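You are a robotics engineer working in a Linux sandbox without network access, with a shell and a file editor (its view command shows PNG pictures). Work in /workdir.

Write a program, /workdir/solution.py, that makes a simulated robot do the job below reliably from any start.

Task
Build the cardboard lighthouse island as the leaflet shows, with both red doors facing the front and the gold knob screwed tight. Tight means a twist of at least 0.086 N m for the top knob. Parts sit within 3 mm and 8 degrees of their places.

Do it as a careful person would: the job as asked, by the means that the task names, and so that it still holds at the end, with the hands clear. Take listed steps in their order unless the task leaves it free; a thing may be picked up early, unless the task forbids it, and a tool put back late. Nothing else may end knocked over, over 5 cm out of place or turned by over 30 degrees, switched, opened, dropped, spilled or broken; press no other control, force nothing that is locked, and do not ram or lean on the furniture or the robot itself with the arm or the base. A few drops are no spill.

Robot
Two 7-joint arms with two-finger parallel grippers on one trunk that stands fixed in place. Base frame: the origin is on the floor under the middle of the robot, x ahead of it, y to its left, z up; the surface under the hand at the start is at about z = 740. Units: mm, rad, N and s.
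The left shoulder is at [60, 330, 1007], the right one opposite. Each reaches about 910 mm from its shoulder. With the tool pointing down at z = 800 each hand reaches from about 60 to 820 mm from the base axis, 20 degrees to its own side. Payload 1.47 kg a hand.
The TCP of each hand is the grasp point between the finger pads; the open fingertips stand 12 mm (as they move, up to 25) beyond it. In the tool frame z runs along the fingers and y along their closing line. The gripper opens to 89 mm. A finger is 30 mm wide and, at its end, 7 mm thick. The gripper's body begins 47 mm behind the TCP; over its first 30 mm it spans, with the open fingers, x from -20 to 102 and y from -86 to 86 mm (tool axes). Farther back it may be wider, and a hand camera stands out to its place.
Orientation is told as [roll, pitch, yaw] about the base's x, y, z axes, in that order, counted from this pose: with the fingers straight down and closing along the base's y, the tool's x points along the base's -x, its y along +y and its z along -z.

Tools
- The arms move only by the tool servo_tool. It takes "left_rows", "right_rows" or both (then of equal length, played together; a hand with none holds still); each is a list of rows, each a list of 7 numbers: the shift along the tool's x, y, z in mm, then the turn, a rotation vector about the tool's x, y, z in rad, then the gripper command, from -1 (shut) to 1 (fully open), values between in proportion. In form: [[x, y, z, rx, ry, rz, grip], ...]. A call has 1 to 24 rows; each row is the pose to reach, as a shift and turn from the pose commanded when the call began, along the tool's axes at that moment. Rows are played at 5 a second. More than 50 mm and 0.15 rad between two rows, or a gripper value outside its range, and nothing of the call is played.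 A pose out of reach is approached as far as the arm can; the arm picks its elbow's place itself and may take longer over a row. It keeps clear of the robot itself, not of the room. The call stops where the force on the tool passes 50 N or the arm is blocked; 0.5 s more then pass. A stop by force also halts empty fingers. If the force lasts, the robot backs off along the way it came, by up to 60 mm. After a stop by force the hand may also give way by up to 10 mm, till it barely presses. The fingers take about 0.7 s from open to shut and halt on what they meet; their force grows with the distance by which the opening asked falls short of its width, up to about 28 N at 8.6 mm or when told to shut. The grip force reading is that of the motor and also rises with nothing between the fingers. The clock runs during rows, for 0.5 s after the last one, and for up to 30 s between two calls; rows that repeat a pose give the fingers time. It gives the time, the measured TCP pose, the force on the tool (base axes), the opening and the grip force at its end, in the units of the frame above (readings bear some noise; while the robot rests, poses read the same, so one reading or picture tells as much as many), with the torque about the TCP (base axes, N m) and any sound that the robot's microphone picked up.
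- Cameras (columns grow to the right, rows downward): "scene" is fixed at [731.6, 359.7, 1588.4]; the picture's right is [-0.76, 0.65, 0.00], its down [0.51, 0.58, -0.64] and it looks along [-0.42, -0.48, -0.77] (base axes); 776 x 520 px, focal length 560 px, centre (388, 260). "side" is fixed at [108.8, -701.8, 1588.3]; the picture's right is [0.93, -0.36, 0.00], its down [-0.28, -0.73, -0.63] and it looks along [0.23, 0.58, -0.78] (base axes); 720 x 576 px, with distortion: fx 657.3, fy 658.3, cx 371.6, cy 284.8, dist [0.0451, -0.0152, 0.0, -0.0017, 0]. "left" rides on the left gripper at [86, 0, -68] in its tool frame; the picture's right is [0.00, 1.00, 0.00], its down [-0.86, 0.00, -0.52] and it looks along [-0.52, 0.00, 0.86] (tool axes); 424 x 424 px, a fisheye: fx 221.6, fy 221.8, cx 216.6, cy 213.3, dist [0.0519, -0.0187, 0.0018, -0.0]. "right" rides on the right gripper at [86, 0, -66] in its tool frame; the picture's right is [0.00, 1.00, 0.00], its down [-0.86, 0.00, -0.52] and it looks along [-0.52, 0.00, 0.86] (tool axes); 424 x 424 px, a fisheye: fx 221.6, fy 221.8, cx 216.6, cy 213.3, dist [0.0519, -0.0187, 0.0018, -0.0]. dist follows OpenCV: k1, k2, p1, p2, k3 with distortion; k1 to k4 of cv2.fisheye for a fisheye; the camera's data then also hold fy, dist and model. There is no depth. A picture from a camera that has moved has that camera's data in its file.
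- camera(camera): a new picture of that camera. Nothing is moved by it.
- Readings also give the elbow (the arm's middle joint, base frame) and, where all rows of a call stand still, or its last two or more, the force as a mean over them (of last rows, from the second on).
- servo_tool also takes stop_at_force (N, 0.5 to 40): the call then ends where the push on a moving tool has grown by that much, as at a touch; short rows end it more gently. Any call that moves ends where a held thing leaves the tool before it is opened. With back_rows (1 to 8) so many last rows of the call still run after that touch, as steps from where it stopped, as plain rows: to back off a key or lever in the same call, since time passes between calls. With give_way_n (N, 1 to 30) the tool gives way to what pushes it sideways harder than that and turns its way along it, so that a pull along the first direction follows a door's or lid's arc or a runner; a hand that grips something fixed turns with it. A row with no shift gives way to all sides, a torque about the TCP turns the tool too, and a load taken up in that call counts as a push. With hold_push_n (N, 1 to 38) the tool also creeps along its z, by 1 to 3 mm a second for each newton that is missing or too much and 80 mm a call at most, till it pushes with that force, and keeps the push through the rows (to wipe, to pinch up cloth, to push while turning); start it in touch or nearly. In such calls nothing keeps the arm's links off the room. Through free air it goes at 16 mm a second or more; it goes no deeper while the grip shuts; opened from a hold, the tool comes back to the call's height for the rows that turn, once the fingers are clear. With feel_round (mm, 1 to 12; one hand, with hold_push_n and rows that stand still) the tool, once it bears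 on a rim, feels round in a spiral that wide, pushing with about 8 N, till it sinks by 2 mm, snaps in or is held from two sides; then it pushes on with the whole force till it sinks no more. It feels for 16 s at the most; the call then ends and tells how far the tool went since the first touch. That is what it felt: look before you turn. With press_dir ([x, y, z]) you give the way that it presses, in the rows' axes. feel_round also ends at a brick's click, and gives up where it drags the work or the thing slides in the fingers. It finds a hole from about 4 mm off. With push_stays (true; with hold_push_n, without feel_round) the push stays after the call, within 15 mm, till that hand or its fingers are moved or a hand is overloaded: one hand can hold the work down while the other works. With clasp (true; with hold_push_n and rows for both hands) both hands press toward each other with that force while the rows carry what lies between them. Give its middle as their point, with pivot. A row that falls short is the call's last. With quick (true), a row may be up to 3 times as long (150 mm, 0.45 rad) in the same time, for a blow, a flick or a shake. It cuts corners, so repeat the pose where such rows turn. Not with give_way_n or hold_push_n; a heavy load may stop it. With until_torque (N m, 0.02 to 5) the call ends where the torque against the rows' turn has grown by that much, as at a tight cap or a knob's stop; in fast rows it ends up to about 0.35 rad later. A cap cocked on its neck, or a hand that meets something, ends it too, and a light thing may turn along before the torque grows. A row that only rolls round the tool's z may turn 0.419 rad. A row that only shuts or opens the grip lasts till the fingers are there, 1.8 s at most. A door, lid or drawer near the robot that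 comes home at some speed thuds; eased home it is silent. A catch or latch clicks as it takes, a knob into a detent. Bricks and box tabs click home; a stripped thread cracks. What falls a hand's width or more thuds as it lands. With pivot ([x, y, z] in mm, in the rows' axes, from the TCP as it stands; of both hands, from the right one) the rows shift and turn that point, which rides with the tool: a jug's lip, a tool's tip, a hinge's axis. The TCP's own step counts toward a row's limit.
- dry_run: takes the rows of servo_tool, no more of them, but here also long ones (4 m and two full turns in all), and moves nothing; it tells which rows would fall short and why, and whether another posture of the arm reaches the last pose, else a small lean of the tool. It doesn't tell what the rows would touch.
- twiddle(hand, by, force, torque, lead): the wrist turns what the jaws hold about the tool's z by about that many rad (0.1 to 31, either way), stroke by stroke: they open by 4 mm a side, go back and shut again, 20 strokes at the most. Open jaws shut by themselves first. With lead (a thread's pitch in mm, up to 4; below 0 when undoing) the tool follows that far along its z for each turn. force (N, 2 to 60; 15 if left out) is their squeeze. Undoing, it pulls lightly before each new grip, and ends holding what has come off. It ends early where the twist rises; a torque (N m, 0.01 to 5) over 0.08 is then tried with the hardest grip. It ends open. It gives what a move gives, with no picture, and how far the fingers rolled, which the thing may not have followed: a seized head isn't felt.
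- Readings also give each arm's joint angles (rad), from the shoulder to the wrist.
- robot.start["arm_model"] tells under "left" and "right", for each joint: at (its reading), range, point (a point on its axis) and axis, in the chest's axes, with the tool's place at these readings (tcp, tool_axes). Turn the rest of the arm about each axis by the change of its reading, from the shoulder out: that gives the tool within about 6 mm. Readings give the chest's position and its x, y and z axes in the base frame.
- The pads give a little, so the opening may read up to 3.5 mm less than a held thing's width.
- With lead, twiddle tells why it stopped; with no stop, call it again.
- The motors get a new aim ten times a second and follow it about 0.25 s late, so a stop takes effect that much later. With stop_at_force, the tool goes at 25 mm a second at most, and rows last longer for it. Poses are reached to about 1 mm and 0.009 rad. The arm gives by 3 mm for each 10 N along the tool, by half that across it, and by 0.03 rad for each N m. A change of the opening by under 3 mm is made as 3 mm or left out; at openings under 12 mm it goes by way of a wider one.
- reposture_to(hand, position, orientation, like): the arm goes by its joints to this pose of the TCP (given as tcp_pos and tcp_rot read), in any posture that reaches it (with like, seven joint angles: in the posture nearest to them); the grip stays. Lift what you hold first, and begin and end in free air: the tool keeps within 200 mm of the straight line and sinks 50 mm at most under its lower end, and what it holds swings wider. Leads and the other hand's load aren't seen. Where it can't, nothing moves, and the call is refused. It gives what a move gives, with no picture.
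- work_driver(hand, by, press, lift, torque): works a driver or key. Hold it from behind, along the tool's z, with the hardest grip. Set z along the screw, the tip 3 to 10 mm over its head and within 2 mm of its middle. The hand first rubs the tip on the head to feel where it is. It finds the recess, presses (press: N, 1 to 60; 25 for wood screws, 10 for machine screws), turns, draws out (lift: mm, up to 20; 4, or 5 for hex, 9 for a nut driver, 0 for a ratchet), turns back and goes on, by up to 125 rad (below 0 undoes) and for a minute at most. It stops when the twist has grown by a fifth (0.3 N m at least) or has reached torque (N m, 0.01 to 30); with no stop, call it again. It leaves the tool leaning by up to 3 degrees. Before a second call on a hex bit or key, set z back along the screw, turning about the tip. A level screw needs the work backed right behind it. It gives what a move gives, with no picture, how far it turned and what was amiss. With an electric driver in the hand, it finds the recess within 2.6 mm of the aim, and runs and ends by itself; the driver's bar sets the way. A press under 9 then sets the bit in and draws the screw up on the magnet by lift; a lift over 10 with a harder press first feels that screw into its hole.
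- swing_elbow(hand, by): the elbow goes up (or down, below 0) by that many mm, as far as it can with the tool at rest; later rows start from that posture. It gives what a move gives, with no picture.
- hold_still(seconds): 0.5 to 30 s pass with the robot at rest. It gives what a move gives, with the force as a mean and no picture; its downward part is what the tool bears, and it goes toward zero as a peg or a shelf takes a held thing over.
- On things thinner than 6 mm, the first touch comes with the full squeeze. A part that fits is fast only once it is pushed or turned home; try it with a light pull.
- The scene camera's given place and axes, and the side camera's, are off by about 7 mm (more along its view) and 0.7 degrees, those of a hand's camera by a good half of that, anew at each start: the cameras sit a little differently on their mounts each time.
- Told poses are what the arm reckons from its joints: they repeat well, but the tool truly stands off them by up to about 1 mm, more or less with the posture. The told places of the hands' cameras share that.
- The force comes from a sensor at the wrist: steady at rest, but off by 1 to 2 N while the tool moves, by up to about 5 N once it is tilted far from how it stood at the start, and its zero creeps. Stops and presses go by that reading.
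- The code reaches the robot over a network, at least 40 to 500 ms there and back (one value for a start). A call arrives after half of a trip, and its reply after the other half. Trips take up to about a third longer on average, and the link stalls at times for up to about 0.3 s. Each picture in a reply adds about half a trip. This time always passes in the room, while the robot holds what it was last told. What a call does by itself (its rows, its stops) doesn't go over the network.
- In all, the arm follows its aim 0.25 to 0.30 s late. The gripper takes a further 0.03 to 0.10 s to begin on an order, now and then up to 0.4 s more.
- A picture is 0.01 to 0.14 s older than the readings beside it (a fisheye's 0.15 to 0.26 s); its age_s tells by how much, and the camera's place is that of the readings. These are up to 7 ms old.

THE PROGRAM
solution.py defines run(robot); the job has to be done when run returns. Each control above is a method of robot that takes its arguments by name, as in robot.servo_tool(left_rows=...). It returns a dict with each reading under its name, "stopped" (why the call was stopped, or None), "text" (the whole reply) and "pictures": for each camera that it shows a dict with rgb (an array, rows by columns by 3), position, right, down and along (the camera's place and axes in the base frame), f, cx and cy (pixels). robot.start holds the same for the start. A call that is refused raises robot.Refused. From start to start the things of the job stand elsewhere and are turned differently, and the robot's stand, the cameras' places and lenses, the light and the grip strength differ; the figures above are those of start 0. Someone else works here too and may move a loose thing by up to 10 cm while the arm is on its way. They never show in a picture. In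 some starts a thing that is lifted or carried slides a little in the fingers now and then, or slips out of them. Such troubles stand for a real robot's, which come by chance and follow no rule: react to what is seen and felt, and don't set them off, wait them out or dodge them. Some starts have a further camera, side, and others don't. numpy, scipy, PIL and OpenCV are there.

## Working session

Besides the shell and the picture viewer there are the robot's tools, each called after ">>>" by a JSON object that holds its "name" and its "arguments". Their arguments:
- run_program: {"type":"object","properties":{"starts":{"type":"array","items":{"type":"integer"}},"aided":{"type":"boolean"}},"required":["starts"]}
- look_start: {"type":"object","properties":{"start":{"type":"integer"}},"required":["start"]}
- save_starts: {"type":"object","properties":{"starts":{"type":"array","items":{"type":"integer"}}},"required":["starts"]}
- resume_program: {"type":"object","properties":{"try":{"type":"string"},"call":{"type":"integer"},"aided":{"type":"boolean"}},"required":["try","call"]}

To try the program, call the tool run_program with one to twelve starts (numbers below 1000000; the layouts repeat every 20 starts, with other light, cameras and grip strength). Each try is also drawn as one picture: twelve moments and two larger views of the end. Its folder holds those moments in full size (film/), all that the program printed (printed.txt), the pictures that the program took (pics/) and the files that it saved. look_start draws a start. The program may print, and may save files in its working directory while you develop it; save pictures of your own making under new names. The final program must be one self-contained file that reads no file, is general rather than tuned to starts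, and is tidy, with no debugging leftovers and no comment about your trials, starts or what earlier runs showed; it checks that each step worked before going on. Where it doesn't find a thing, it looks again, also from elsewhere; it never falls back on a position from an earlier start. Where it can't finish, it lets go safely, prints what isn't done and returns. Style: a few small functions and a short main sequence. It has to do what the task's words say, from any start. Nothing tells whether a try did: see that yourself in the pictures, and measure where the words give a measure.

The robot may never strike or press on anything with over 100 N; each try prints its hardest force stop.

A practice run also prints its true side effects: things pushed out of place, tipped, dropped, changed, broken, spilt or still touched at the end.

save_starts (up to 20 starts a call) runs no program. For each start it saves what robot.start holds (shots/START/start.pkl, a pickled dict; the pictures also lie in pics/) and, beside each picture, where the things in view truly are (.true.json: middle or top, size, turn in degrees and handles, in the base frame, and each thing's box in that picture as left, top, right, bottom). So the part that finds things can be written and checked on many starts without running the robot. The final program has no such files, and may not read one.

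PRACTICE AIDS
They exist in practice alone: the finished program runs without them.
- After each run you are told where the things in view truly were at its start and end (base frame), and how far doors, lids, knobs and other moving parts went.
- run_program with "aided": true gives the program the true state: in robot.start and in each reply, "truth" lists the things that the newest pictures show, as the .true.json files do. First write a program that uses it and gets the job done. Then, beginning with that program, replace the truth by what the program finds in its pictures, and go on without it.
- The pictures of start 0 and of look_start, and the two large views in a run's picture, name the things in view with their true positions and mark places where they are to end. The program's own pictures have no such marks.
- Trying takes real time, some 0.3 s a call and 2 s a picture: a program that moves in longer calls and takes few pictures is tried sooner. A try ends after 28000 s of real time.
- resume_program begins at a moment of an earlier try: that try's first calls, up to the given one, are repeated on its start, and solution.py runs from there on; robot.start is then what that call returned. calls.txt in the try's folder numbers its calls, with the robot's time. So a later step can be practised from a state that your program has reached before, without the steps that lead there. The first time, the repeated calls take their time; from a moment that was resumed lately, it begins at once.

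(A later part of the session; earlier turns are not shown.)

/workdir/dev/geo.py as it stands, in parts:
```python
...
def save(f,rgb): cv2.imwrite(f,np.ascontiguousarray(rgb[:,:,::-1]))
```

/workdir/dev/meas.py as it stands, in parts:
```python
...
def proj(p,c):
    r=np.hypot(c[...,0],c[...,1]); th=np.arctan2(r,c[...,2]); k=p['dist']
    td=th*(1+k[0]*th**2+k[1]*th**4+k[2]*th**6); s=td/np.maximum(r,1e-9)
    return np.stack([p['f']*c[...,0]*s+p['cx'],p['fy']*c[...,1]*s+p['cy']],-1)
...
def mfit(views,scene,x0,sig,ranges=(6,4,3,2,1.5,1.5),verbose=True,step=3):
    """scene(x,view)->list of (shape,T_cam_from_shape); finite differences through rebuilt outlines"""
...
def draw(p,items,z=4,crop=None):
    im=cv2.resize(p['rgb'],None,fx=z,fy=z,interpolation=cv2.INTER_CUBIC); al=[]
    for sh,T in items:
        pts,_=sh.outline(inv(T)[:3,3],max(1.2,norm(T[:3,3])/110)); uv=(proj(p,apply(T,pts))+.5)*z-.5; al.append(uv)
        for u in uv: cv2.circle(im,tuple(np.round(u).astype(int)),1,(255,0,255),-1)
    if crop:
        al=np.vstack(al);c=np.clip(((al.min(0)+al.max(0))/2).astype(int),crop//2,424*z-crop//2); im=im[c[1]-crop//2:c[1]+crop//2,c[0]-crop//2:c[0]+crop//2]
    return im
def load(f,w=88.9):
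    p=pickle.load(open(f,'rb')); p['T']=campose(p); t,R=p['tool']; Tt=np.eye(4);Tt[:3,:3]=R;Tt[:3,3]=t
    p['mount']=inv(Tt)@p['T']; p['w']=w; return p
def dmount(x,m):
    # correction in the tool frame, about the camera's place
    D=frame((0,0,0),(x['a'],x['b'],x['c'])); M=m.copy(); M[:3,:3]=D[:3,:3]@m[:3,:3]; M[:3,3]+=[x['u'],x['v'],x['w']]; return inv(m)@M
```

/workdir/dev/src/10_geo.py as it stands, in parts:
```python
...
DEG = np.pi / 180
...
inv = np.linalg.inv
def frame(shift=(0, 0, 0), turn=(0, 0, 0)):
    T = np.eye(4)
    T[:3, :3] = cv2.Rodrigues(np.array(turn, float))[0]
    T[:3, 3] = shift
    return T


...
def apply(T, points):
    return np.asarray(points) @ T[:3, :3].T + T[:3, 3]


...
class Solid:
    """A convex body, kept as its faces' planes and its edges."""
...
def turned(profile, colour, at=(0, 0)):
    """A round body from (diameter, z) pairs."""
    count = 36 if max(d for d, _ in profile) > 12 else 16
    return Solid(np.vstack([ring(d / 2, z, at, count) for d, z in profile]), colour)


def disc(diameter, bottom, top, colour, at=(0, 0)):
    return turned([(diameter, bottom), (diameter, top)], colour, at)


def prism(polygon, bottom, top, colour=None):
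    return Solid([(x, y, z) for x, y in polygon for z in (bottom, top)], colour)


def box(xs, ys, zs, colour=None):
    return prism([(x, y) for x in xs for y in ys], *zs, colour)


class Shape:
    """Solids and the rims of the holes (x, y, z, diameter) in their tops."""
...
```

View /workdir/v/a.png

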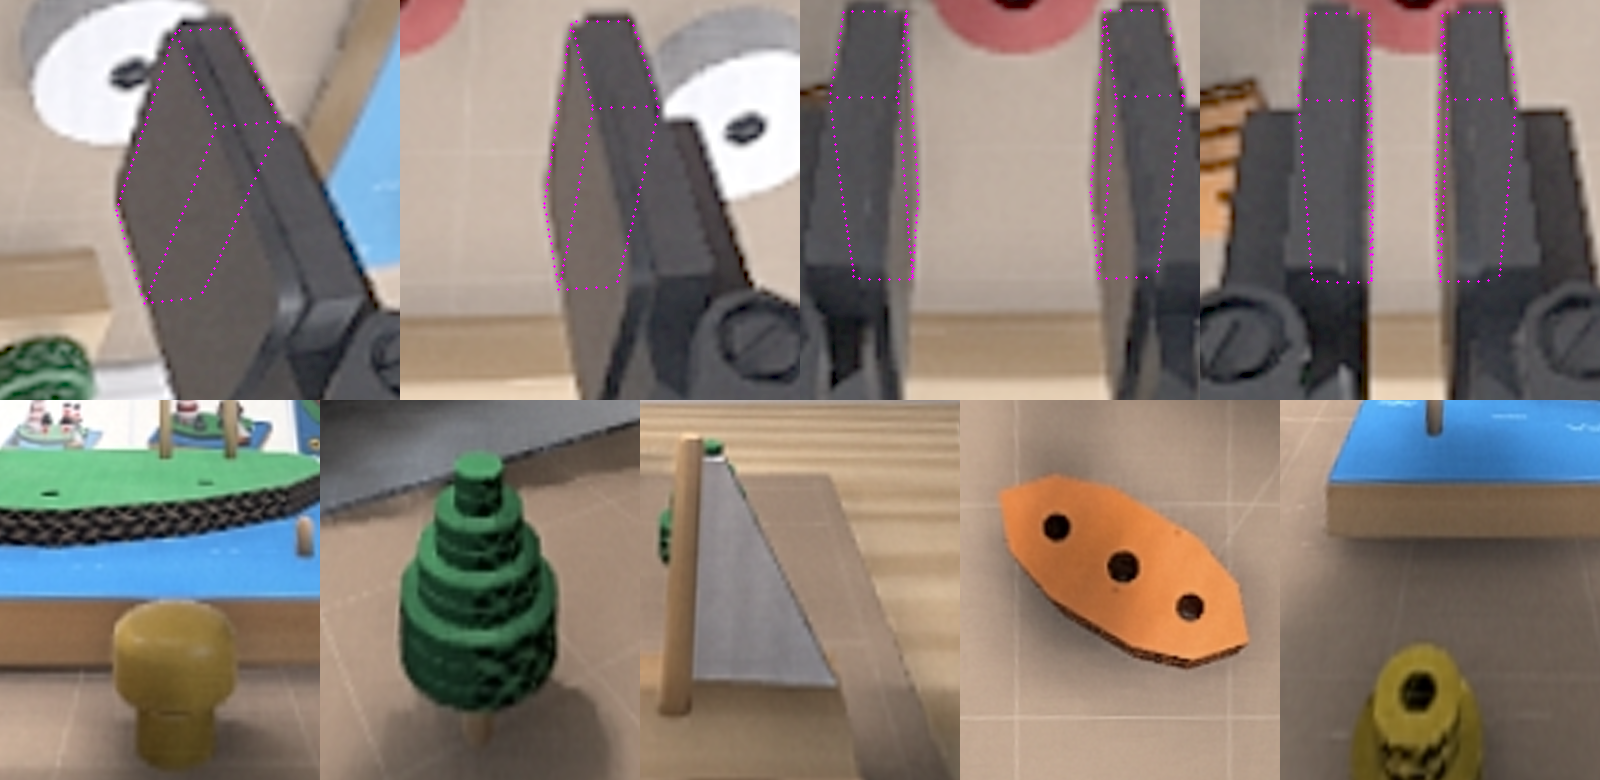

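```bash
cd /workdir/dev; cat > m4.py <<'EOF'
from meas import *
import glob
X=pickle.load(open('base2.pkl','rb')); M=dict(X,w=-4.2)
def views(n):
    V=[load(f) for f in sorted(glob.glob(f'../runs/006_start0/{n}*.pkl'))]
    for p in V: p['TT']=p['T']@dmount(M,p['mount'])
    return V
ims=[]
def go(n,build,x,sig={},show=1,ranges=((10,8,6,4),(3,2,1.5,1.5))):
    V=views(n); print(n)
    sc=lambda x,p:[(build(x),inv(p['TT'])@frame((x['X'],x['Y'],x['Z']),(0,0,x.get('yaw',0))))]
    x,_=mfit(V,sc,x,{'*':0,'X':3,'Y':3,'yaw':.2},ranges=ranges[0],verbose=False,step=1.5)
    x,_=mfit(V,sc,x,{'*':1,'yaw':.05,**sig},ranges=ranges[1],step=1.5)
    ims.append(draw(V[show],sc(x,V[show]),4,400)[::-1,::-1])
def tiers(x,n,z0=0):
    z=[z0]+[x[f'z{i}'] for i in range(n)]
    return [disc(x[f'd{i}'],z[i],z[i+1],0) for i in range(n)]
go('knob',lambda x:Shape([disc(x['dn'],0,x['zn'],0),turned([(x['dn'],x['zn']),(x['d1'],x['z1']),(x['d2'],x['z2']),(x['d3'],x['z3']),(x['d4'],x['z4']),(x['d5'],x['z5'])],0)]),
   dict(X=297,Y=-125,Z=749,dn=16,zn=10,d1=22,z1=13,d2=24,z2=17,d3=24,z3=24,d4=20,z4=28,d5=10,z5=30),{'Z':0},show=4)
go('buoy',lambda x:Shape(tiers(x,2),[(0,0,x['z1'],x['hd'])]),dict(X=275,Y=-17,Z=749,d0=24,z0=12,d1=16,z1=24,hd=7),{'Z':0,'*':2})
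go('troof',lambda x:Shape(tiers(x,4),[(0,0,x['z3'],x['hd'])]),dict(X=440,Y=85,Z=749,d0=42,z0=4,d1=35,z1=8,d2=28,z2=12,d3=21,z3=16,hd=11))
def hull(x): return [(x['a0'],0),(x['a1'],x['b1']),(x['a2'],x['b2']),(x['a3'],x['b3']),(x['a4'],x['b4']),(x['a5'],0),(x['a4'],-x['b4']),(x['a3'],-x['b3']),(x['a2'],-x['b2']),(x['a1'],-x['b1'])]
go('boat',lambda x:Shape([prism(hull(x),0,x['h'])],[(16,0,x['h'],x['hd']),(-16,0,x['h'],x['hd']),(0,0,x['h'],x['hm'])]),
   dict(X=519.5,Y=119.3,Z=749,yaw=58*DEG,h=16,hd=5.5,hm=6,a0=29,a1=21,b1=9,a2=7,b2=13,a3=-7,b3=13,a4=-21,b4=9,a5=-29),{'Z':0},show=0)
go('croof',lambda x:Shape([box((-x['l'],x['l']),(-x[f'w{i}'],x[f'w{i}']),(4*i,4*i+4)) for i in range(4)],[(s*x['s'],0,16,x['hd']) for s in (-1,1)]),
   dict(X=443,Y=-432,Z=749,yaw=-75*DEG,l=27,w0=21,w1=16.5,w2=12,w3=7.5,s=15,hd=7))
go('cot',lambda x:Shape([box((-x['l'],x['l']),(-x['w'],x['w']),(0,x['h']))],[(s*x['s'],x['o'],x['h'],x['hd']) for s in (-1,1)]),dict(X=341,Y=-289,Z=749,yaw=-92*DEG,l=24,w=17,h=24,s=15,o=0,hd=7))
go('tree',lambda x:Shape([disc(x['dt'],0,x['zt'],0)]+tiers(x,4,x['zt'])),dict(X=609,Y=-406,Z=749,dt=5,zt=20,d0=32,z0=32,d1=25,z1=40,d2=18,z2=48,d3=10,z3=56),{'Z':0,'*':2},show=4)
go('sail',lambda x:Shape([disc(x['d'],0,x['h'],0),Solid([(a,b,c) for b in (-.5,.5) for a,c in ((2,x['z0']),(x['a1'],x['z0']),(x['a2'],x['z1']),(2,x['z1']))])]),dict(X=525,Y=-405,Z=765,yaw=-90*DEG,d=5,h=54,z0=5,a1=32,a2=6,z1=50),{'Z':0,'*':2},show=6)
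geo.save('../v/a.png',np.vstack([np.hstack(ims[:4]),np.hstack(ims[4:])]))
EOF
python3 m4.py
```

```text
knob
n 422 med|e| 0.204
X=296.13(0.04) Y=-127.42(0.03) dn=16.81(0.19) zn=10.00(1.00) d1=24.40(0.10) z1=10.16(0.11) d2=24.60(0.12) z2=17.04(0.81) d3=23.83(0.16) z3=20.51(0.27) d4=17.59(0.79) z4=24.53(0.56) d5=9.66(0.91) z5=29.32(0.60)
buoy
n 671 med|e| 0.622
X=274.47(0.04) Y=-16.80(0.05) d0=22.86(0.10) z0=12.60(0.14) d1=15.73(0.09) z1=24.64(0.19) hd=5.07(0.16)
troof
n 1887 med|e| 0.334
X=440.2329(0.02) Y=85.4886(0.02) Z=746.21(0.11) d0=41.92(0.04) z0=7.51(0.13) d1=32.18(0.06) z1=7.90(0.14) d2=27.64(0.10) z2=15.21(0.13) d3=21.65(0.05) z3=15.68(0.13) hd=10.62(0.08)
boat
n 1023 med|e| 0.259
X=520.29(0.03) Y=119.45(0.04) yaw=1.0300(0.00) h=12.74(0.05) hd=5.53(0.07) hm=6.39(0.10) a0=29.91(0.08) a1=22.01(0.14) b1=9.08(0.10) a2=9.74(0.24) b2=13.14(0.05) a3=-9.69(0.25) b3=13.12(0.05) a4=-22.05(0.15) b4=9.10(0.10) a5=-29.85(0.09)
croof
n 3016 med|e| 0.332
X=443.4923(0.02) Y=-430.95(0.02) Z=748.12(0.04) yaw=-1.3118(0.00) l=27.07(0.02) w0=21.1168(0.02) w1=15.04(0.02) w2=11.85(0.05) w3=9.01(0.02) s=14.66(0.08) hd=5.51(0.12)
cot
n 1149 med|e| 0.294
X=341.1022(0.02) Y=-288.2225(0.02) Z=748.63(0.16) yaw=-1.6141(0.00) l=24.06(0.02) w=17.0040(0.02) h=20.65(0.16) s=14.98(0.04) o=0.07(0.05) hd=6.54(0.06)
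tree
n 1549 med|e| 0.293
X=609.3211(0.02) Y=-405.3230(0.02) dt=5.52(0.53) zt=17.51(0.10) d0=31.86(0.04) z0=29.04(0.06) d1=24.79(0.05) z1=39.99(0.08) d2=18.11(0.06) z2=47.57(0.10) d3=10.06(0.06) z3=52.71(0.07)
sail
n 1159 med|e| 0.422
X=525.21(0.03) Y=-407.34(0.05) yaw=-1.6189(0.00) d=6.18(0.06) h=53.43(0.12) z0=5.70(0.17) a1=31.63(0.11) a2=7.65(0.09) z1=52.98(0.11)
```

View /workdir/v/a.png

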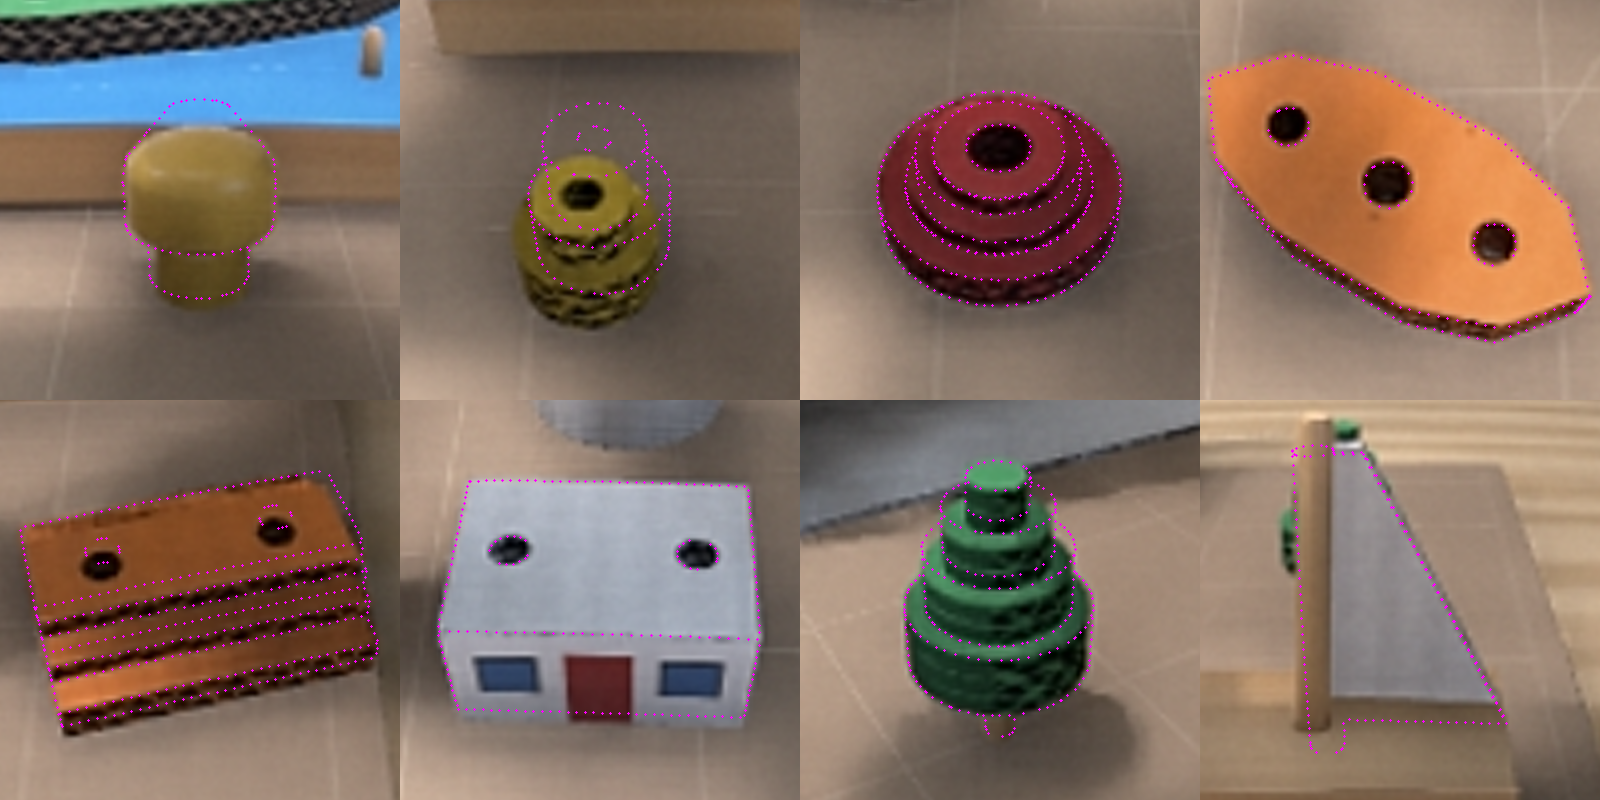

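```bash
cd /workdir/dev; cat > m5.py <<'EOF'
from m1 import *
import glob
x=pickle.load(open('base2.pkl','rb'))
x.update(hs=16,hi=12)
sig={'*':0,'a':.01,'b':.01,'c':.01,'u':5,'v':5,'X':3,'Y':3,'Z':5,'yaw':.02}
for name,W in (('c0-5',V[:6]),('c6-11',V[6:]),('run6',[load(f) for f in sorted(glob.glob('../runs/006_start0/*.pkl')) if any(k in f for k in ('knob','buoy','troof','cot','foot','boat'))])):
    print(name); y,_=mfit(W,scene,x,sig,ranges=(8,5,3,2,1.5))
for p in V[::3]+W[::3]:
    print(np.round(p['position']),end=' '); y,_=mfit([p],scene,x,{'*':0,'X':3,'Y':3,'Z':5,'yaw':.02},ranges=(6,4,3,2,1.5),verbose=False); print(*[round(y[k],2) for k in 'XYZ'])
EOF
python3 m5.py | tail -n +7
```

```text
c0-5
n 3249 med|e| 0.153
a=-0.0027(0.00) b=-0.0041(0.00) c=0.0017(0.01) u=6.86(0.09) v=-1.96(0.78) X=414.94(0.05) Y=-104.35(0.12) Z=761.00(0.06) yaw=0.0013(0.01)
c6-11
n 3796 med|e| 0.174
a=-0.0010(0.00) b=-0.0039(0.00) c=0.0028(0.00) u=6.84(0.05) v=-1.54(0.05) X=414.8297(0.02) Y=-104.4575(0.02) Z=761.02(0.04) yaw=0.0004(0.00)
run6
n 6834 med|e| 0.38
a=-0.0003(0.00) b=0.0004(0.00) c=0.0031(0.00) u=6.44(0.03) v=-1.55(0.03) X=414.9464(0.01) Y=-104.3131(0.01) Z=760.40(0.03) yaw=-0.0017(0.00)
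[ 315. -110. 1057.] 414.78 -104.44 760.89
[ 486. -110. 1058.] 414.88 -104.46 760.86
[ 244. -159.  947.] 414.8 -104.31 761.17
[ 334.  -45. 1046.] 414.86 -104.44 761.1
[492. 116. 870.] 415.74 -103.21 761.61
[510. 210. 866.] 414.32 -97.65 764.1
[280.  -6. 870.] 414.37 -104.55 761.79
[ 247. -289.  866.] 413.64 -105.74 762.29
[352.  72. 871.] 414.88 -103.11 761.62
[ 201. -124.  865.] 414.08 -104.47 761.57
[ 172. -124.  823.] 417.88 -105.25 761.18
[440. 104. 870.] 415.21 -103.4 761.77
```

```bash
cd /workdir/dev; cat > m6.py <<'EOF'
from meas import *
import glob
X=pickle.load(open('base2.pkl','rb')); X.update(u=6.85,v=-1.55,a=-0.001,b=-0.004,c=0.003)
V=[load(f'../runs/005_start0/f{g}.pkl',None) for g in (1,0.5,0,-0.5,-0.8)]
for i,(p,w) in enumerate(zip(V,(88.9,66.8,44.7,22.1,8.1))):
    p['i']=i;p['W']=w; p['mount'][:3,3]=[85.75,0.03,-67.2]
# triangulate the top edge of the pads by hand from its row in the pictures
for p in V:
    g=p['rgb'].astype(float).mean(2)
    for w in (-4.2,-8):
        x=dict(X,w=w); T=inv(p['mount']@dmount(x,p['mount'])); tip=np.interp(p['W'],[0,22,44.7,66.8,88.9],[24.4,25.2,23.8,19.6,12])
        print(p['W'],w,np.round(proj(p,apply(T,np.array([(15,p['W']/2+3.5,tip),(15,-p['W']/2-3.5,tip)]))),1).tolist(),end=' ')
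    for s in (1,-1):
        u=proj(p,apply(T,np.array((15,s*(p['W']/2+3.5),tip)))).round().astype(int); col=g[u[1]-10:u[1]+10,u[0]-1:u[0]+2].mean(1); d=-np.diff(col); k=d.argmax(); 
        print('edge',round(u[1]-10+0.5+(d[k-1:k+2]*np.arange(k-1,k+2)).sum()/d[k-1:k+2].sum(),2),end=' ')
    print()
# drums and mat grid
V=[load(f) for f in sorted(glob.glob('../runs/006_start0/cot*.pkl'))]+[load(f'../runs/005_start0/c{k}.pkl') for k in (0,3,6,7,10,11)]
M=dict(X,w=0)
for P,d in (((270,-295),49),((419,-294),45)):
    sc=lambda x,p:[(Shape([disc(x['d'],x['z0'],x['z1'],0)],[(0,0,x['z1'],x['hd'])]),inv(p['T']@dmount(M,p['mount']))@frame((x['X'],x['Y'],0)))]
    mfit(V,sc,dict(X=P[0],Y=P[1],d=d,z0=742,z1=758,hd=10.6),{'*':3},ranges=(5,3,2,1.5,1.5),step=1.5)
EOF
python3 m6.py; grep -o '"position[^]]*]' ../runs/005_start0/pics/000_right.json ../runs/006_start0/pics/000_right.json
```

```text
88.9 -4.2 [[309.1, 255.4], [129.8, 256.2]] 88.9 -8 [[307.0, 250.8], [131.8, 251.5]] edge 252.99 edge 253.48 
66.8 -4.2 [[286.4, 247.0], [152.5, 247.6]] 66.8 -8 [[284.7, 242.7], [154.0, 243.3]] edge 244.76 edge 245.39 
44.7 -4.2 [[265.7, 242.7], [173.2, 243.1]] 44.7 -8 [[264.5, 238.6], [174.3, 238.9]] edge 240.93 edge 241.11 
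22.1 -4.2 [[245.5, 241.5], [193.5, 241.7]] 22.1 -8 [[244.8, 237.3], [194.1, 237.5]] edge 239.0 edge 239.4 
8.1 -4.2 [[233.1, 242.2], [206.0, 242.3]] 8.1 -8 [[232.7, 238.0], [206.2, 238.1]] edge 239.65 edge 239.94 
n 1106 med|e| 0.152
X=270.2957(0.02) Y=-294.1591(0.02) d=48.85(0.03) z0=741.00(0.10) z1=756.89(0.04) hd=10.64(0.07)
n 1153 med|e| 0.185
X=419.26(0.02) Y=-293.43(0.02) d=45.06(0.03) z0=740.93(0.11) z1=756.93(0.04) hd=10.58(0.08)
../runs/005_start0/pics/000_right.json:"position": [284.9, -125.9, 1166.3]
../runs/006_start0/pics/000_right.json:"position": [284.9, -125.9, 1166.3]
```

```bash
cd /workdir/dev; python3 - <<'EOF'
s=open('m4.py').read()
s=s.replace("M=dict(X,w=-4.2)","M=dict(X,w=-8.05,u=6.85,v=-1.55,a=-0.001,b=-0.004,c=0.003)")
s=s.replace("dict(X=297,Y=-125,Z=749,dn=16,zn=10,d1=22,z1=13,d2=24,z2=17,d3=24,z3=24,d4=20,z4=28,d5=10,z5=30)","dict(X=296,Y=-127.4,Z=749,dn=16,zn=11,d1=21,z1=12,d2=24.4,z2=15,d3=24.4,z3=23,d4=21,z4=26.5,d5=12,z5=28)")
s=s.replace("dict(X=275,Y=-17,Z=749,d0=24,z0=12,d1=16,z1=24,hd=7)","dict(X=270,Y=-16,Z=749,d0=24,z0=12,d1=16,z1=20,hd=6.5)")
s=s.replace("tiers(x,4),[(0,0,x['z3'],x['hd'])]),dict(X=440,Y=85,Z=749,d0=42,z0=4,d1=35,z1=8,d2=28,z2=12,d3=21,z3=16,hd=11)","tiers(x,3),[(0,0,x['z2'],x['hd'])]),dict(X=440,Y=85,Z=749,d0=42,z0=8,d1=32,z1=12,d2=22,z2=16,hd=10.6)")
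s=s.replace("(4*i,4*i+4)) for i in range(4)]","([0,x['z0'],x['z1']][i],[x['z0'],x['z1'],16][i])) for i in range(3)]").replace("w0=21,w1=16.5,w2=12,w3=7.5","w0=21,w1=15,w2=9,z0=8,z1=12")
s=s.replace("Y=-432,","Y=-431,").replace("zt=20,d0=32,z0=32","zt=20,d0=32,z0=32").replace("dt=5,","dt=6,")
s=s.replace("dict(X=525,Y=-405,Z=765,yaw=-90*DEG,d=5,h=54,z0=5,a1=32,a2=6,z1=50)","dict(X=525,Y=-407,Z=769,yaw=-90*DEG,d=6,h=57,z0=6,a1=32,a2=7,z1=52)")
s=s.replace("geo.save(","""def hold(x): return Shape([box((-x['a'],x['a']),(-x['b'],x['b']),(0,x['h']))],[(0,x['o'],x['h'],6)])
V=views('sail')+[dict(p,TT=p['T']@dmount(M,p['mount'])) for p in [load('../runs/004_start0/r0.pkl')]]
mfit(V,lambda x,p:[(hold(x),inv(p['TT'])@frame((x['X'],x['Y'],749)))],dict(X=525,Y=-356,a=18,b=78,h=20,o=0),{'*':3},ranges=(10,8,6,4,3,2,1.5))
geo.save(""")
s+='''
V=[load(f'../runs/005_start0/f{g}.pkl',None) for g in (1,0.5,0,-0.5,-0.8)]
for p,w in zip(V,(88.9,66.8,44.7,22.1,8.1)):
    p['mount'][:3,3]=[85.75,0.03,-67.2]
    sc=lambda x,p:[(Shape([box((-x['x0'],x['x1']),(x['y']+s*x['g'],x['y']+s*(x['g']+x['th'])),(x['t']-14,x['t'])) for s in (-1,1)]),inv(p['mount']@dmount(M,p['mount']))),(Shape([box((-16,17),(s*(w/2+.5),s*(w/2+16)),(x['t']-45,x['t']-10)) for s in (-1,1)]),inv(p['mount']@dmount(M,p['mount'])))][:1]
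    mfit([p],sc,dict(x0=15,x1=15,y=0,g=w/2,th=7,t=np.interp(w,[0,22,44.7,66.8,88.9],[24.4,25.2,23.8,19.6,12])),{'*':1,'g':0.3},ranges=(4,3,2,1.5),step=1)
'''
open('m4.py','w').write(s)
EOF
python3 m4.py
```

```text
knob
n 396 med|e| 0.215
X=296.21(0.03) Y=-127.47(0.03) dn=15.56(0.13) zn=11.00(1.00) d1=21.10(0.60) z1=11.51(0.33) d2=24.61(0.10) z2=13.69(0.20) d3=24.52(0.10) z3=22.80(0.22) d4=21.64(0.53) z4=25.49(0.27) d5=11.87(0.98) z5=27.43(0.24)
buoy
n 621 med|e| 0.211
X=270.24(0.02) Y=-14.54(0.02) d0=23.88(0.04) z0=12.31(0.09) d1=15.84(0.05) z1=20.50(0.08) hd=6.63(0.08)
troof
n 1552 med|e| 0.26
X=440.2585(0.02) Y=85.5513(0.02) Z=749.79(0.10) d0=41.95(0.04) z0=7.63(0.12) d1=31.56(0.05) z1=11.55(0.13) d2=21.70(0.05) z2=15.82(0.13) hd=10.62(0.07)
boat
n 1045 med|e| 0.224
X=520.38(0.03) Y=119.50(0.04) yaw=1.0310(0.00) h=16.49(0.05) hd=5.51(0.07) hm=6.39(0.10) a0=29.89(0.08) a1=22.04(0.14) b1=9.03(0.09) a2=9.76(0.24) b2=13.08(0.05) a3=-9.60(0.25) b3=13.09(0.05) a4=-21.98(0.15) b4=9.16(0.09) a5=-29.81(0.08)
croof
n 2486 med|e| 0.266
X=443.4209(0.01) Y=-430.8887(0.02) Z=748.36(0.05) yaw=-1.3110(0.00) l=27.1676(0.02) w0=21.1122(0.02) w1=14.95(0.02) w2=9.0190(0.02) z0=7.81(0.06) z1=11.96(0.07) s=15.07(0.05) hd=6.63(0.07)
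cot
n 1155 med|e| 0.275
X=341.2028(0.02) Y=-288.2319(0.02) Z=749.16(0.09) yaw=-1.6131(0.00) l=24.11(0.02) w=17.1333(0.02) h=23.70(0.10) s=15.02(0.04) o=0.03(0.05) hd=6.57(0.07)
tree
n 1485 med|e| 0.288
X=609.3703(0.02) Y=-405.2984(0.02) dt=5.16(0.39) zt=20.77(0.12) d0=31.96(0.04) z0=32.36(0.07) d1=24.89(0.06) z1=40.10(0.08) d2=17.72(0.06) z2=48.51(0.10) d3=9.97(0.06) z3=56.50(0.09)
sail
n 1183 med|e| 0.378
X=525.16(0.03) Y=-406.42(0.05) yaw=-1.6267(0.00) d=5.91(0.06) h=57.76(0.11) z0=8.69(0.09) a1=30.53(0.09) a2=8.22(0.09) z1=52.76(0.09)
n 1711 med|e| 0.272
X=525.0404(0.02) Y=-359.65(0.06) a=19.8429(0.02) b=79.70(0.06) h=22.51(0.03) o=5.12(0.10)
n 410 med|e| 0.095
x0=14.93(0.49) x1=14.37(0.35) y=0.11(0.03) g=44.61(0.20) th=7.72(0.09) t=10.99(0.38)
n 393 med|e| 0.152
x0=15.05(0.54) x1=14.40(0.38) y=0.09(0.03) g=33.60(0.16) th=7.48(0.08) t=18.39(0.45)
n 386 med|e| 0.162
x0=15.12(0.61) x1=14.13(0.42) y=0.13(0.03) g=22.58(0.12) th=7.44(0.08) t=22.51(0.51)
n 374 med|e| 0.24
x0=15.19(0.72) x1=14.17(0.48) y=0.11(0.03) g=11.08(0.07) th=7.21(0.08) t=24.46(0.60)
n 384 med|e| 0.254
x0=15.77(0.71) x1=14.64(0.45) y=-0.01(0.03) g=4.03(0.04) th=7.09(0.07) t=23.62(0.56)
```

View /workdir/v/a.png

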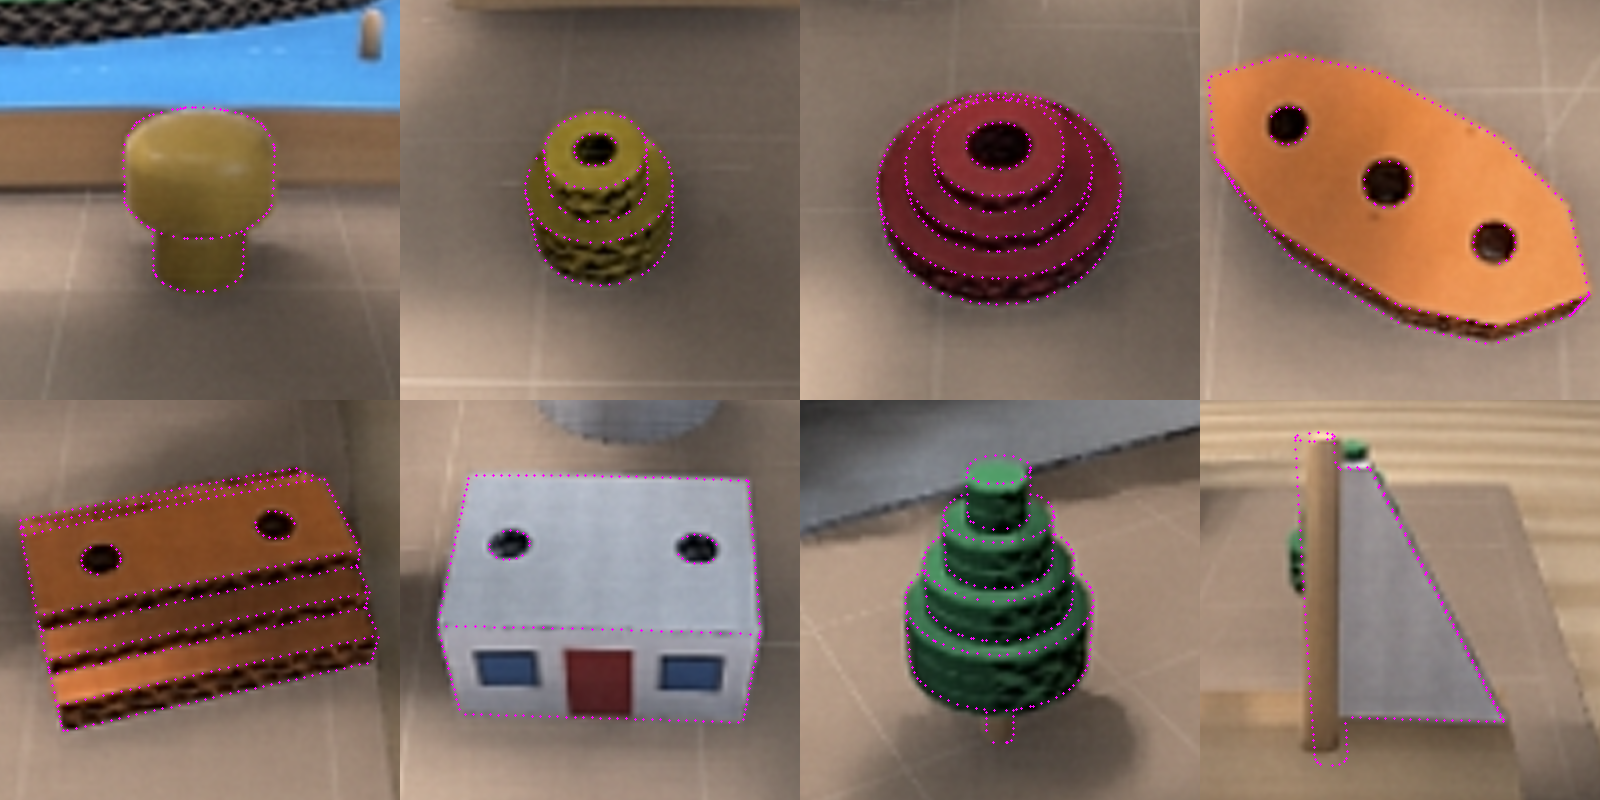

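```bash
cd /workdir; cat > dev/exp.py <<'EOF'
import numpy as np, pickle, cv2
from scipy.spatial.transform import Rotation as Rot
np.set_printoptions(precision=2,suppress=True,linewidth=160)
R0=np.diag([-1.,1,-1]); D=np.pi/180
def ori(yaw=0,pitch=0,roll=0): return Rot.from_euler('xyz',[roll*D,pitch*D,yaw*D]).as_matrix()@R0
def tip(w): return np.interp(w,[0,22,44.7,66.8,88.9],[24.4,25.2,23.8,19.6,12])
class H:
    def __init__(s,robot,h): s.r=robot;s.h=h;s.last=robot.start;s.g=1;s.sync()
    def pose(s): return np.array(s.last[s.h+'_tcp_pos'],float), Rot.from_euler('xyz',s.last[s.h+'_tcp_rot']).as_matrix()@R0
    def sync(s): s.p,s.R=s.pose()
    def go(s,p=None,R=None,w=None,step=40,hold=1,say='',**kw):
        if w is not None: s.g=float(np.clip(w/44.45-1,-1,1))
        while True:
            pp=s.p if p is None else np.array(p,float); RR=s.R if R is None else R
            d=s.R.T@(pp-s.p); v=Rot.from_matrix(s.R.T@RR).as_rotvec()
            n=max(1,int(np.ceil(max(np.linalg.norm(d)/step,np.linalg.norm(v)/0.14)))); m=min(n,24-hold)
            rows=[[*map(float,d*(i+1)/n),*map(float,v*(i+1)/n),s.g] for i in range(m)]; rows+=[rows[-1]]*hold
            s.last=s.r.servo_tool(**{s.h+'_rows':rows},**kw)
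            s.p=s.p+s.R@d*m/n; s.R=s.R@Rot.from_rotvec(v*m/n).as_matrix()
            if s.last['stopped'] or m==n: break
        if say or s.last['stopped']: s.say(say)
        if s.last['stopped'] or 'hold_push_n' in kw or 'give_way_n' in kw: s.sync()
    def say(s,t):
        a,b=s.pose(); L=s.last; h=s.h
        print(t,'t',L['time_s'],'at',a,'err',a-s.p,Rot.from_matrix(b@s.R.T).as_rotvec()*1000,'F',L[h+'_ft_force'],'T',L[h+'_torque'],'w',L[h+'_grip_width'],L[h+'_gripper_force'],(L['stopped'] or '')[:90],[l for l in L['text'].split('\n') if 'sound' in l or 'felt' in l or 'heard' in l])
    def pic(s,name,c=None):
        p=s.r.camera(camera=c or s.h)['pictures'][c or s.h]; p['tool']=s.pose(); pickle.dump(p,open(name+'.pkl','wb'))
EOF
cat dev/exp.py > solution.py; cat >> solution.py <<'EOF'
def run(robot):
    l=H(robot,'left'); l.go([250,420,1090],ori(90),say='park')
    r=H(robot,'right'); rod=np.array([444.7,-42.85])
    for (x,y),d,off,R in (((270.1,-294.6),49,0,ori(-60)),((419.1,-293.8),45,1.5,ori(-180)),((379,-375.6),33,3,ori(-90))):
        r.go([x,y,1000],ori(-90),w=d+12,say='over'); r.go([x,y,830],R,say='above')
        z=749+3+tip(d)
        r.go([x,y,z],step=10,say='down',stop_at_force=8); r.go(w=0,hold=3,say='shut')
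        r.go([x,y,1020],say='lift')
        r.go([rod[0]+off,rod[1],1000],say='hover'); r.pic(f'hov{d}')
        r.go([rod[0]+off,rod[1],956+(z-749)+2],step=10,say='near')
        r.go([rod[0]+off,rod[1],956-38],step=4,stop_at_force=6,say='thread')
        if r.last['stopped']:
            r.go(hold=3,hold_push_n=8,feel_round=4,say='feel'); print(r.last['text'][:400])
            r.go([r.p[0],r.p[1],956-38],step=4,stop_at_force=6,say='thread')
        r.go(w=d+8,hold=4,say='open'); r.go([*rod,1020],say='up')
    print(r.last['text'])
    r.go([400,-250,1020])
EOF
```

```text
(no output)
```

>>> {"name": "run_program", "arguments": {"starts": [0]}}

```text
start 0: the program ran to its end; ended at 86 s after 39 calls; force stops 0; side effects: none; picture: runs/007_start0/film.png
truly, at the start (base frame, mm): tower foot middle [355.0, 90.0, 759.0], turned -20.0 degrees; large white drum middle [440.0, 185.0, 757.0], turned -90.0 degrees; large red drum middle [270.0, -295.0, 757.0], turned -90.0 degrees; middle white drum middle [419.0, -294.0, 757.0], turned 101.0 degrees; middle red drum middle [251.0, 89.0, 757.0], turned -180.0 degrees; small white drum middle [352.0, 223.0, 757.0], turned -13.0 degrees; small red drum middle [379.0, -376.0, 757.0], turned 125.0 degrees; gallery disc middle [270.0, 185.0, 755.0], turned -90.0 degrees; lantern drum middle [267.0, -434.0, 759.0], turned -111.0 degrees; tower roof middle [440.0, 85.0, 757.0], turned -90.0 degrees; cottage middle [341.0, -289.0, 761.0], turned -92.0 degrees; cottage roof middle [443.0, -432.0, 757.0], turned -75.0 degrees; chimney pot middle [497.0, 188.0, 757.0], turned -171.0 degrees; chimney pot middle [237.0, -217.0, 757.0], turned -67.0 degrees; fir tree middle [525.0, -300.0, 783.0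], turned -90.0 degrees; fir tree middle [609.0, -406.0, 777.0], turned 12.0 degrees
truly, at the end (base frame, mm): tower foot middle [355.0, 90.0, 759.0], turned -20.0 degrees; large white drum middle [440.0, 185.0, 757.0], turned -90.0 degrees; large red drum middle [445.0, -43.0, 789.0], turned -90.0 degrees; middle white drum middle [446.0, -43.0, 805.0], turned 109.0 degrees; middle red drum middle [251.0, 89.0, 757.0], turned -180.0 degrees; small white drum middle [352.0, 223.0, 757.0], turned -13.0 degrees; small red drum middle [446.0, -43.0, 821.0], turned 129.0 degrees; gallery disc middle [270.0, 185.0, 755.0], turned -90.0 degrees; lantern drum middle [267.0, -434.0, 759.0], turned -111.0 degrees; tower roof middle [440.0, 85.0, 757.0], turned -90.0 degrees; cottage middle [341.0, -289.0, 761.0], turned -92.0 degrees; cottage roof middle [443.0, -432.0, 757.0], turned -75.0 degrees; chimney pot middle [497.0, 188.0, 757.0], turned -171.0 degrees; chimney pot middle [237.0, -217.0, 757.0], turned -67.0 degrees; fir tree middle [525.0, -300.0, 783.0], turned -90.0 degrees; fir tree middle [609.0, -406.0, 777.0], turned 12.0 degrees
  -0.12] [-2.  -2.  -0.2] F [-0.2, 0.0, 0.0] T [-0.01, -0.03, 0.0] w 32.8 27.8  []
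lift t 65.2 at [ 378.9 -375.7 1020.1] err [-0.1 -0.1  0.1] [-2.   0.  -0.2] F [-0.3, -0.1, -0.1] T [0.01, -0.06, 0.0] w 32.8 27.9  []
hover t 67.9 at [ 447.4  -42.2 1000. ] err [-0.3   0.65  0.  ] [-2.   0.  -0.2] F [-0.3, 0.3, -0.1] T [-0.04, -0.05, 0.02] w 32.8 27.3  []
near t 69.1 at [447.7 -42.7 985.9] err [0.   0.15 0.38] [-2.   0.  -0.2] F [-0.4, 0.1, -0.1] T [-0.01, -0.05, 0.01] w 32.8 27.6  []
thread t 71.0 at [447.5 -42.5 970.8] err [-0.2   0.35 52.8 ] [-2.   0.  -0.2] F [-0.1, 0.0, 0.2] T [-0.04, 0.01, 0.01] w 32.8 28.0 stopped in row 6 (right hand): the force on the tool changed by as much as was asked; the  []
feel t 79.2 at [445.5 -42.9 909.1] err [ -2.   -0.4 -61.7] [14.   -4.   -0.02] F [0.3, 0.2, 0.1] T [-0.06, 0.0, 0.0] w 32.8 27.8 stopped in row 4 (right hand): it sank and bears again, or is held from two sides; the com []
time_s: 79.2
left_tcp_pos: [250.0, 419.6, 1090.1]
left_tcp_rot: [0.0, -0.003, 1.571]
left_ft_force: [0.2, -0.2, -0.1]
left_mean force: [0.24, -0.31, -0.15]
left_torque: [0.03, 0.02, -0.01]
left_grip_width: 88.9
left_gripper_force: 0.0
left_joint angles: [0.335, -1.035, -0.374, 2.368, -0.33, 1.768, -1.499]
left_elbow: [-148.0, 422.9, 1197.9]
right_tcp_pos: [445.5, -42.9, 909.1]
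right_tcp_rot: [0.00
thread t 80.6 at [445.1 -42.8 917.8] err [-0.4  0.1 -0.2] [0. 0. 0.] F [-0.4, 0.3, -0.4] T [-0.06, -0.05, -0.01] w 32.8 28.6  []
open t 82.4 at [445.1 -42.8 917.7] err [-0.4  0.1 -0.3] [0. 0. 0.] F [-0.2, 0.3, -0.2] T [-0.05, -0.03, -0.01] w 40.8 0.1  []
up t 83.8 at [ 444.8  -43.  1020.1] err [ 0.1  -0.15  0.1 ] [-0.   -1.   -0.01] F [-0.1, 0.0, -0.2] T [-0.01, -0.03, -0.01] w 40.8 0.1  []
time_s: 83.8
left_tcp_pos: [249.9, 419.6, 1090.1]
left_tcp_rot: [0.0, -0.003, 1.571]
left_ft_force: [0.3, -0.1, 0.0]
left_torque: [0.02, 0.04, 0.0]
left_grip_width: 88.9
left_gripper_force: 0.1
left_joint angles: [0.335, -1.035, -0.374, 2.368, -0.33, 1.766, -1.499]
left_elbow: [-148.0, 422.9, 1197.9]
right_tcp_pos: [444.8, -43.0, 1020.1]
right_tcp_rot: [0.005, 0.012, -1.571]
right_ft_force: [-0.1, 0.0, -0.2]
right_torque: [-0.01, -0.03, -0.01]
right_grip_width: 40.8
right_gripper_force: 0.1
right_joint angles: [0.672, -0.002, -0.035, 1.892, 0.007, 1.239, -0.935]
right_elbow: [101.9, -299.0, 1299.9]
right joints allow a turn about the tool's z of: [3.84, -2.094]
chest position: [0.1, 0.0, 1007.0]
chest axes: [[1.0, 0.0, 0.0], [0.0, 1.0, 0.0], [0.0, 0.0, 1.0]]
```

```bash
cd /workdir; head -28 runs/007_start0/printed.txt | cut -c1-230; grep -v servo runs/007_start0/calls.txt | head; sed -n 8,12p runs/007_start0/calls.txt; cd dev; python3 -c "
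from geo import *
save('../v/a.png',np.hstack([cv2.resize(pickle.load(open(f'../runs/007_start0/hov{d}.pkl','rb'))['rgb'][100:340,96:336],None,fx=2,fy=2,interpolation=cv2.INTER_CUBIC) for d in (49,45,33)]))"
```

```text
park t 3.3 at [ 249.8  420.6 1090.2] err [-0.2  0.6  0.2] [3.  0.  2.2] F [0.0, -0.6, -0.4] T [0.09, 0.0, 0.0] w 88.9 0.1  []
over t 6.5 at [ 269.8 -294.9 1000.2] err [-0.3 -0.3  0.2] [ 2.   1.  -2.2] F [0.2, 0.1, -0.1] T [-0.02, 0.03, 0.01] w 60.8 0.0  []
above t 8.2 at [ 269.8 -294.5  829.5] err [-0.3  0.1 -0.5] [-0.   0.   0.2] F [-0.1, 0.1, -0.2] T [-0.03, -0.01, -0.01] w 60.8 0.0  []
down t 11.2 at [ 269.4 -295.2  775.4] err [-0.7  -0.6   0.42] [-0.   0.   0.2] F [-0.2, 0.1, -0.2] T [-0.02, -0.03, 0.01] w 60.8 0.0  []
shut t 12.8 at [ 269.3 -295.1  775.5] err [-0.8  -0.5   0.52] [-0.   0.   0.2] F [-0.1, 0.2, 0.1] T [-0.04, -0.01, 0.0] w 48.9 27.8  []
lift t 15.0 at [ 269.6 -294.7 1020.3] err [-0.5 -0.1  0.3] [-0.   0.   0.2] F [-0.1, -0.1, -0.4] T [0.01, -0.02, 0.0] w 48.9 27.6  []
hover t 17.3 at [444.9 -42.3 999.7] err [ 0.2   0.55 -0.3 ] [ 1.   -1.73  0.2 ] F [-0.4, -0.1, 0.0] T [0.01, -0.05, 0.0] w 48.9 27.6  []
near t 18.6 at [444.1 -43.  983.9] err [-0.6  -0.15 -0.08] [-0.   0.   0.2] F [-0.1, 0.2, 0.0] T [-0.05, -0.03, 0.0] w 48.9 27.9  []
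thread t 22.8 at [444.2 -43.1 917.9] err [-0.5  -0.25 -0.1 ] [-0.   0.   0.2] F [0.1, 0.1, -0.1] T [-0.02, 0.01, 0.01] w 48.9 27.9  []
open t 24.6 at [444.3 -43.  917.9] err [-0.4  -0.15 -0.1 ] [-0.   0.   0.2] F [-0.2, 0.2, 0.3] T [-0.04, -0.02, 0.01] w 56.7 0.0  ['heard: thud']
up t 25.9 at [ 444.3  -43.  1020.6] err [-0.4  -0.15  0.6 ] [ 1.   -1.73  0.2 ] F [-0.2, 0.1, -0.1] T [-0.03, -0.04, -0.01] w 56.7 0.1  []
over t 28.1 at [ 418.5 -294.3 1000.3] err [-0.6 -0.5  0.3] [ 5.   -2.   -0.21] F [0.0, 0.1, 0.1] T [-0.03, 0.0, 0.0] w 56.7 0.1  []
above t 31.3 at [ 418.9 -294.2  830. ] err [-0.2 -0.4  0. ] [ 0.    2.   -3.59] F [-0.4, 0.0, 0.1] T [-0.02, -0.06, -0.01] w 56.7 0.0  []
down t 34.2 at [ 418.8 -294.2  775.3] err [-0.3  -0.4  -0.44] [-1.    2.   -1.59] F [-0.2, -0.2, 0.1] T [0.02, -0.03, 0.0] w 56.7 0.1  []
shut t 35.8 at [ 418.7 -294.4  775.3] err [-0.4  -0.6  -0.44] [-1.    2.   -1.59] F [0.0, 0.1, 0.0] T [-0.02, 0.01, 0.01] w 43.9 27.7  []
lift t 38.0 at [ 418.3 -293.9 1020.4] err [-0.8 -0.1  0.4] [-0.    3.    0.41] F [-0.1, -0.1, -0.4] T [0.0, 0.0, -0.01] w 43.9 27.8  []
hover t 40.3 at [446.1 -42.6 999.5] err [-0.1   0.25 -0.5 ] [-0.    2.    0.41] F [-0.1, 0.1, -0.3] T [-0.03, -0.03, 0.0] w 43.9 27.5  []
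near t 41.6 at [445.9 -42.8 985. ] err [-0.3   0.05  0.26] [-2.    3.    0.41] F [-0.4, 0.0, 0.0] T [-0.03, -0.06, 0.0] w 43.9 27.7  []
thread t 43.5 at [445.3 -42.9 967.1] err [-0.9  -0.05 49.1 ] [-2.    3.    0.41] F [-0.3, 0.2, -0.2] T [-0.04, -0.05, 0.0] w 43.9 27.9 stopped in row 7 (right hand): the force on the tool changed by as much as was asked; the  []
feel t 49.0 at [444.7 -42.7 908.8] err [ -0.6   0.2 -58.3] [ 5. -6. -2.] F [0.0, 0.2, 0.3] T [-0.03, -0.04, 0.0] w 43.9 27.4 stopped in row 4 (right hand): it sank and bears again, or is held from two sides; the com []
time_s: 49.0
left_tcp_pos: [249.9, 419.6, 1090.1]
left_tcp_rot: [0.0, -0.003, 1.571]
left_ft_force: [0.1, 0.0, -0.2]
left_mean force: [-0.04, -0.14, -0.34]
left_torque: [0.0, 0.01, 0.0]
left_grip_width: 88.9
left_gripper_force: 0.1
8 17.4 s camera
19 40.4 s camera
32 67.9 s camera
8 17.4 s camera
9 18.6 s servo_tool
10 22.8 s servo_tool
11 24.6 s servo_tool
12 25.9 s servo_tool
```

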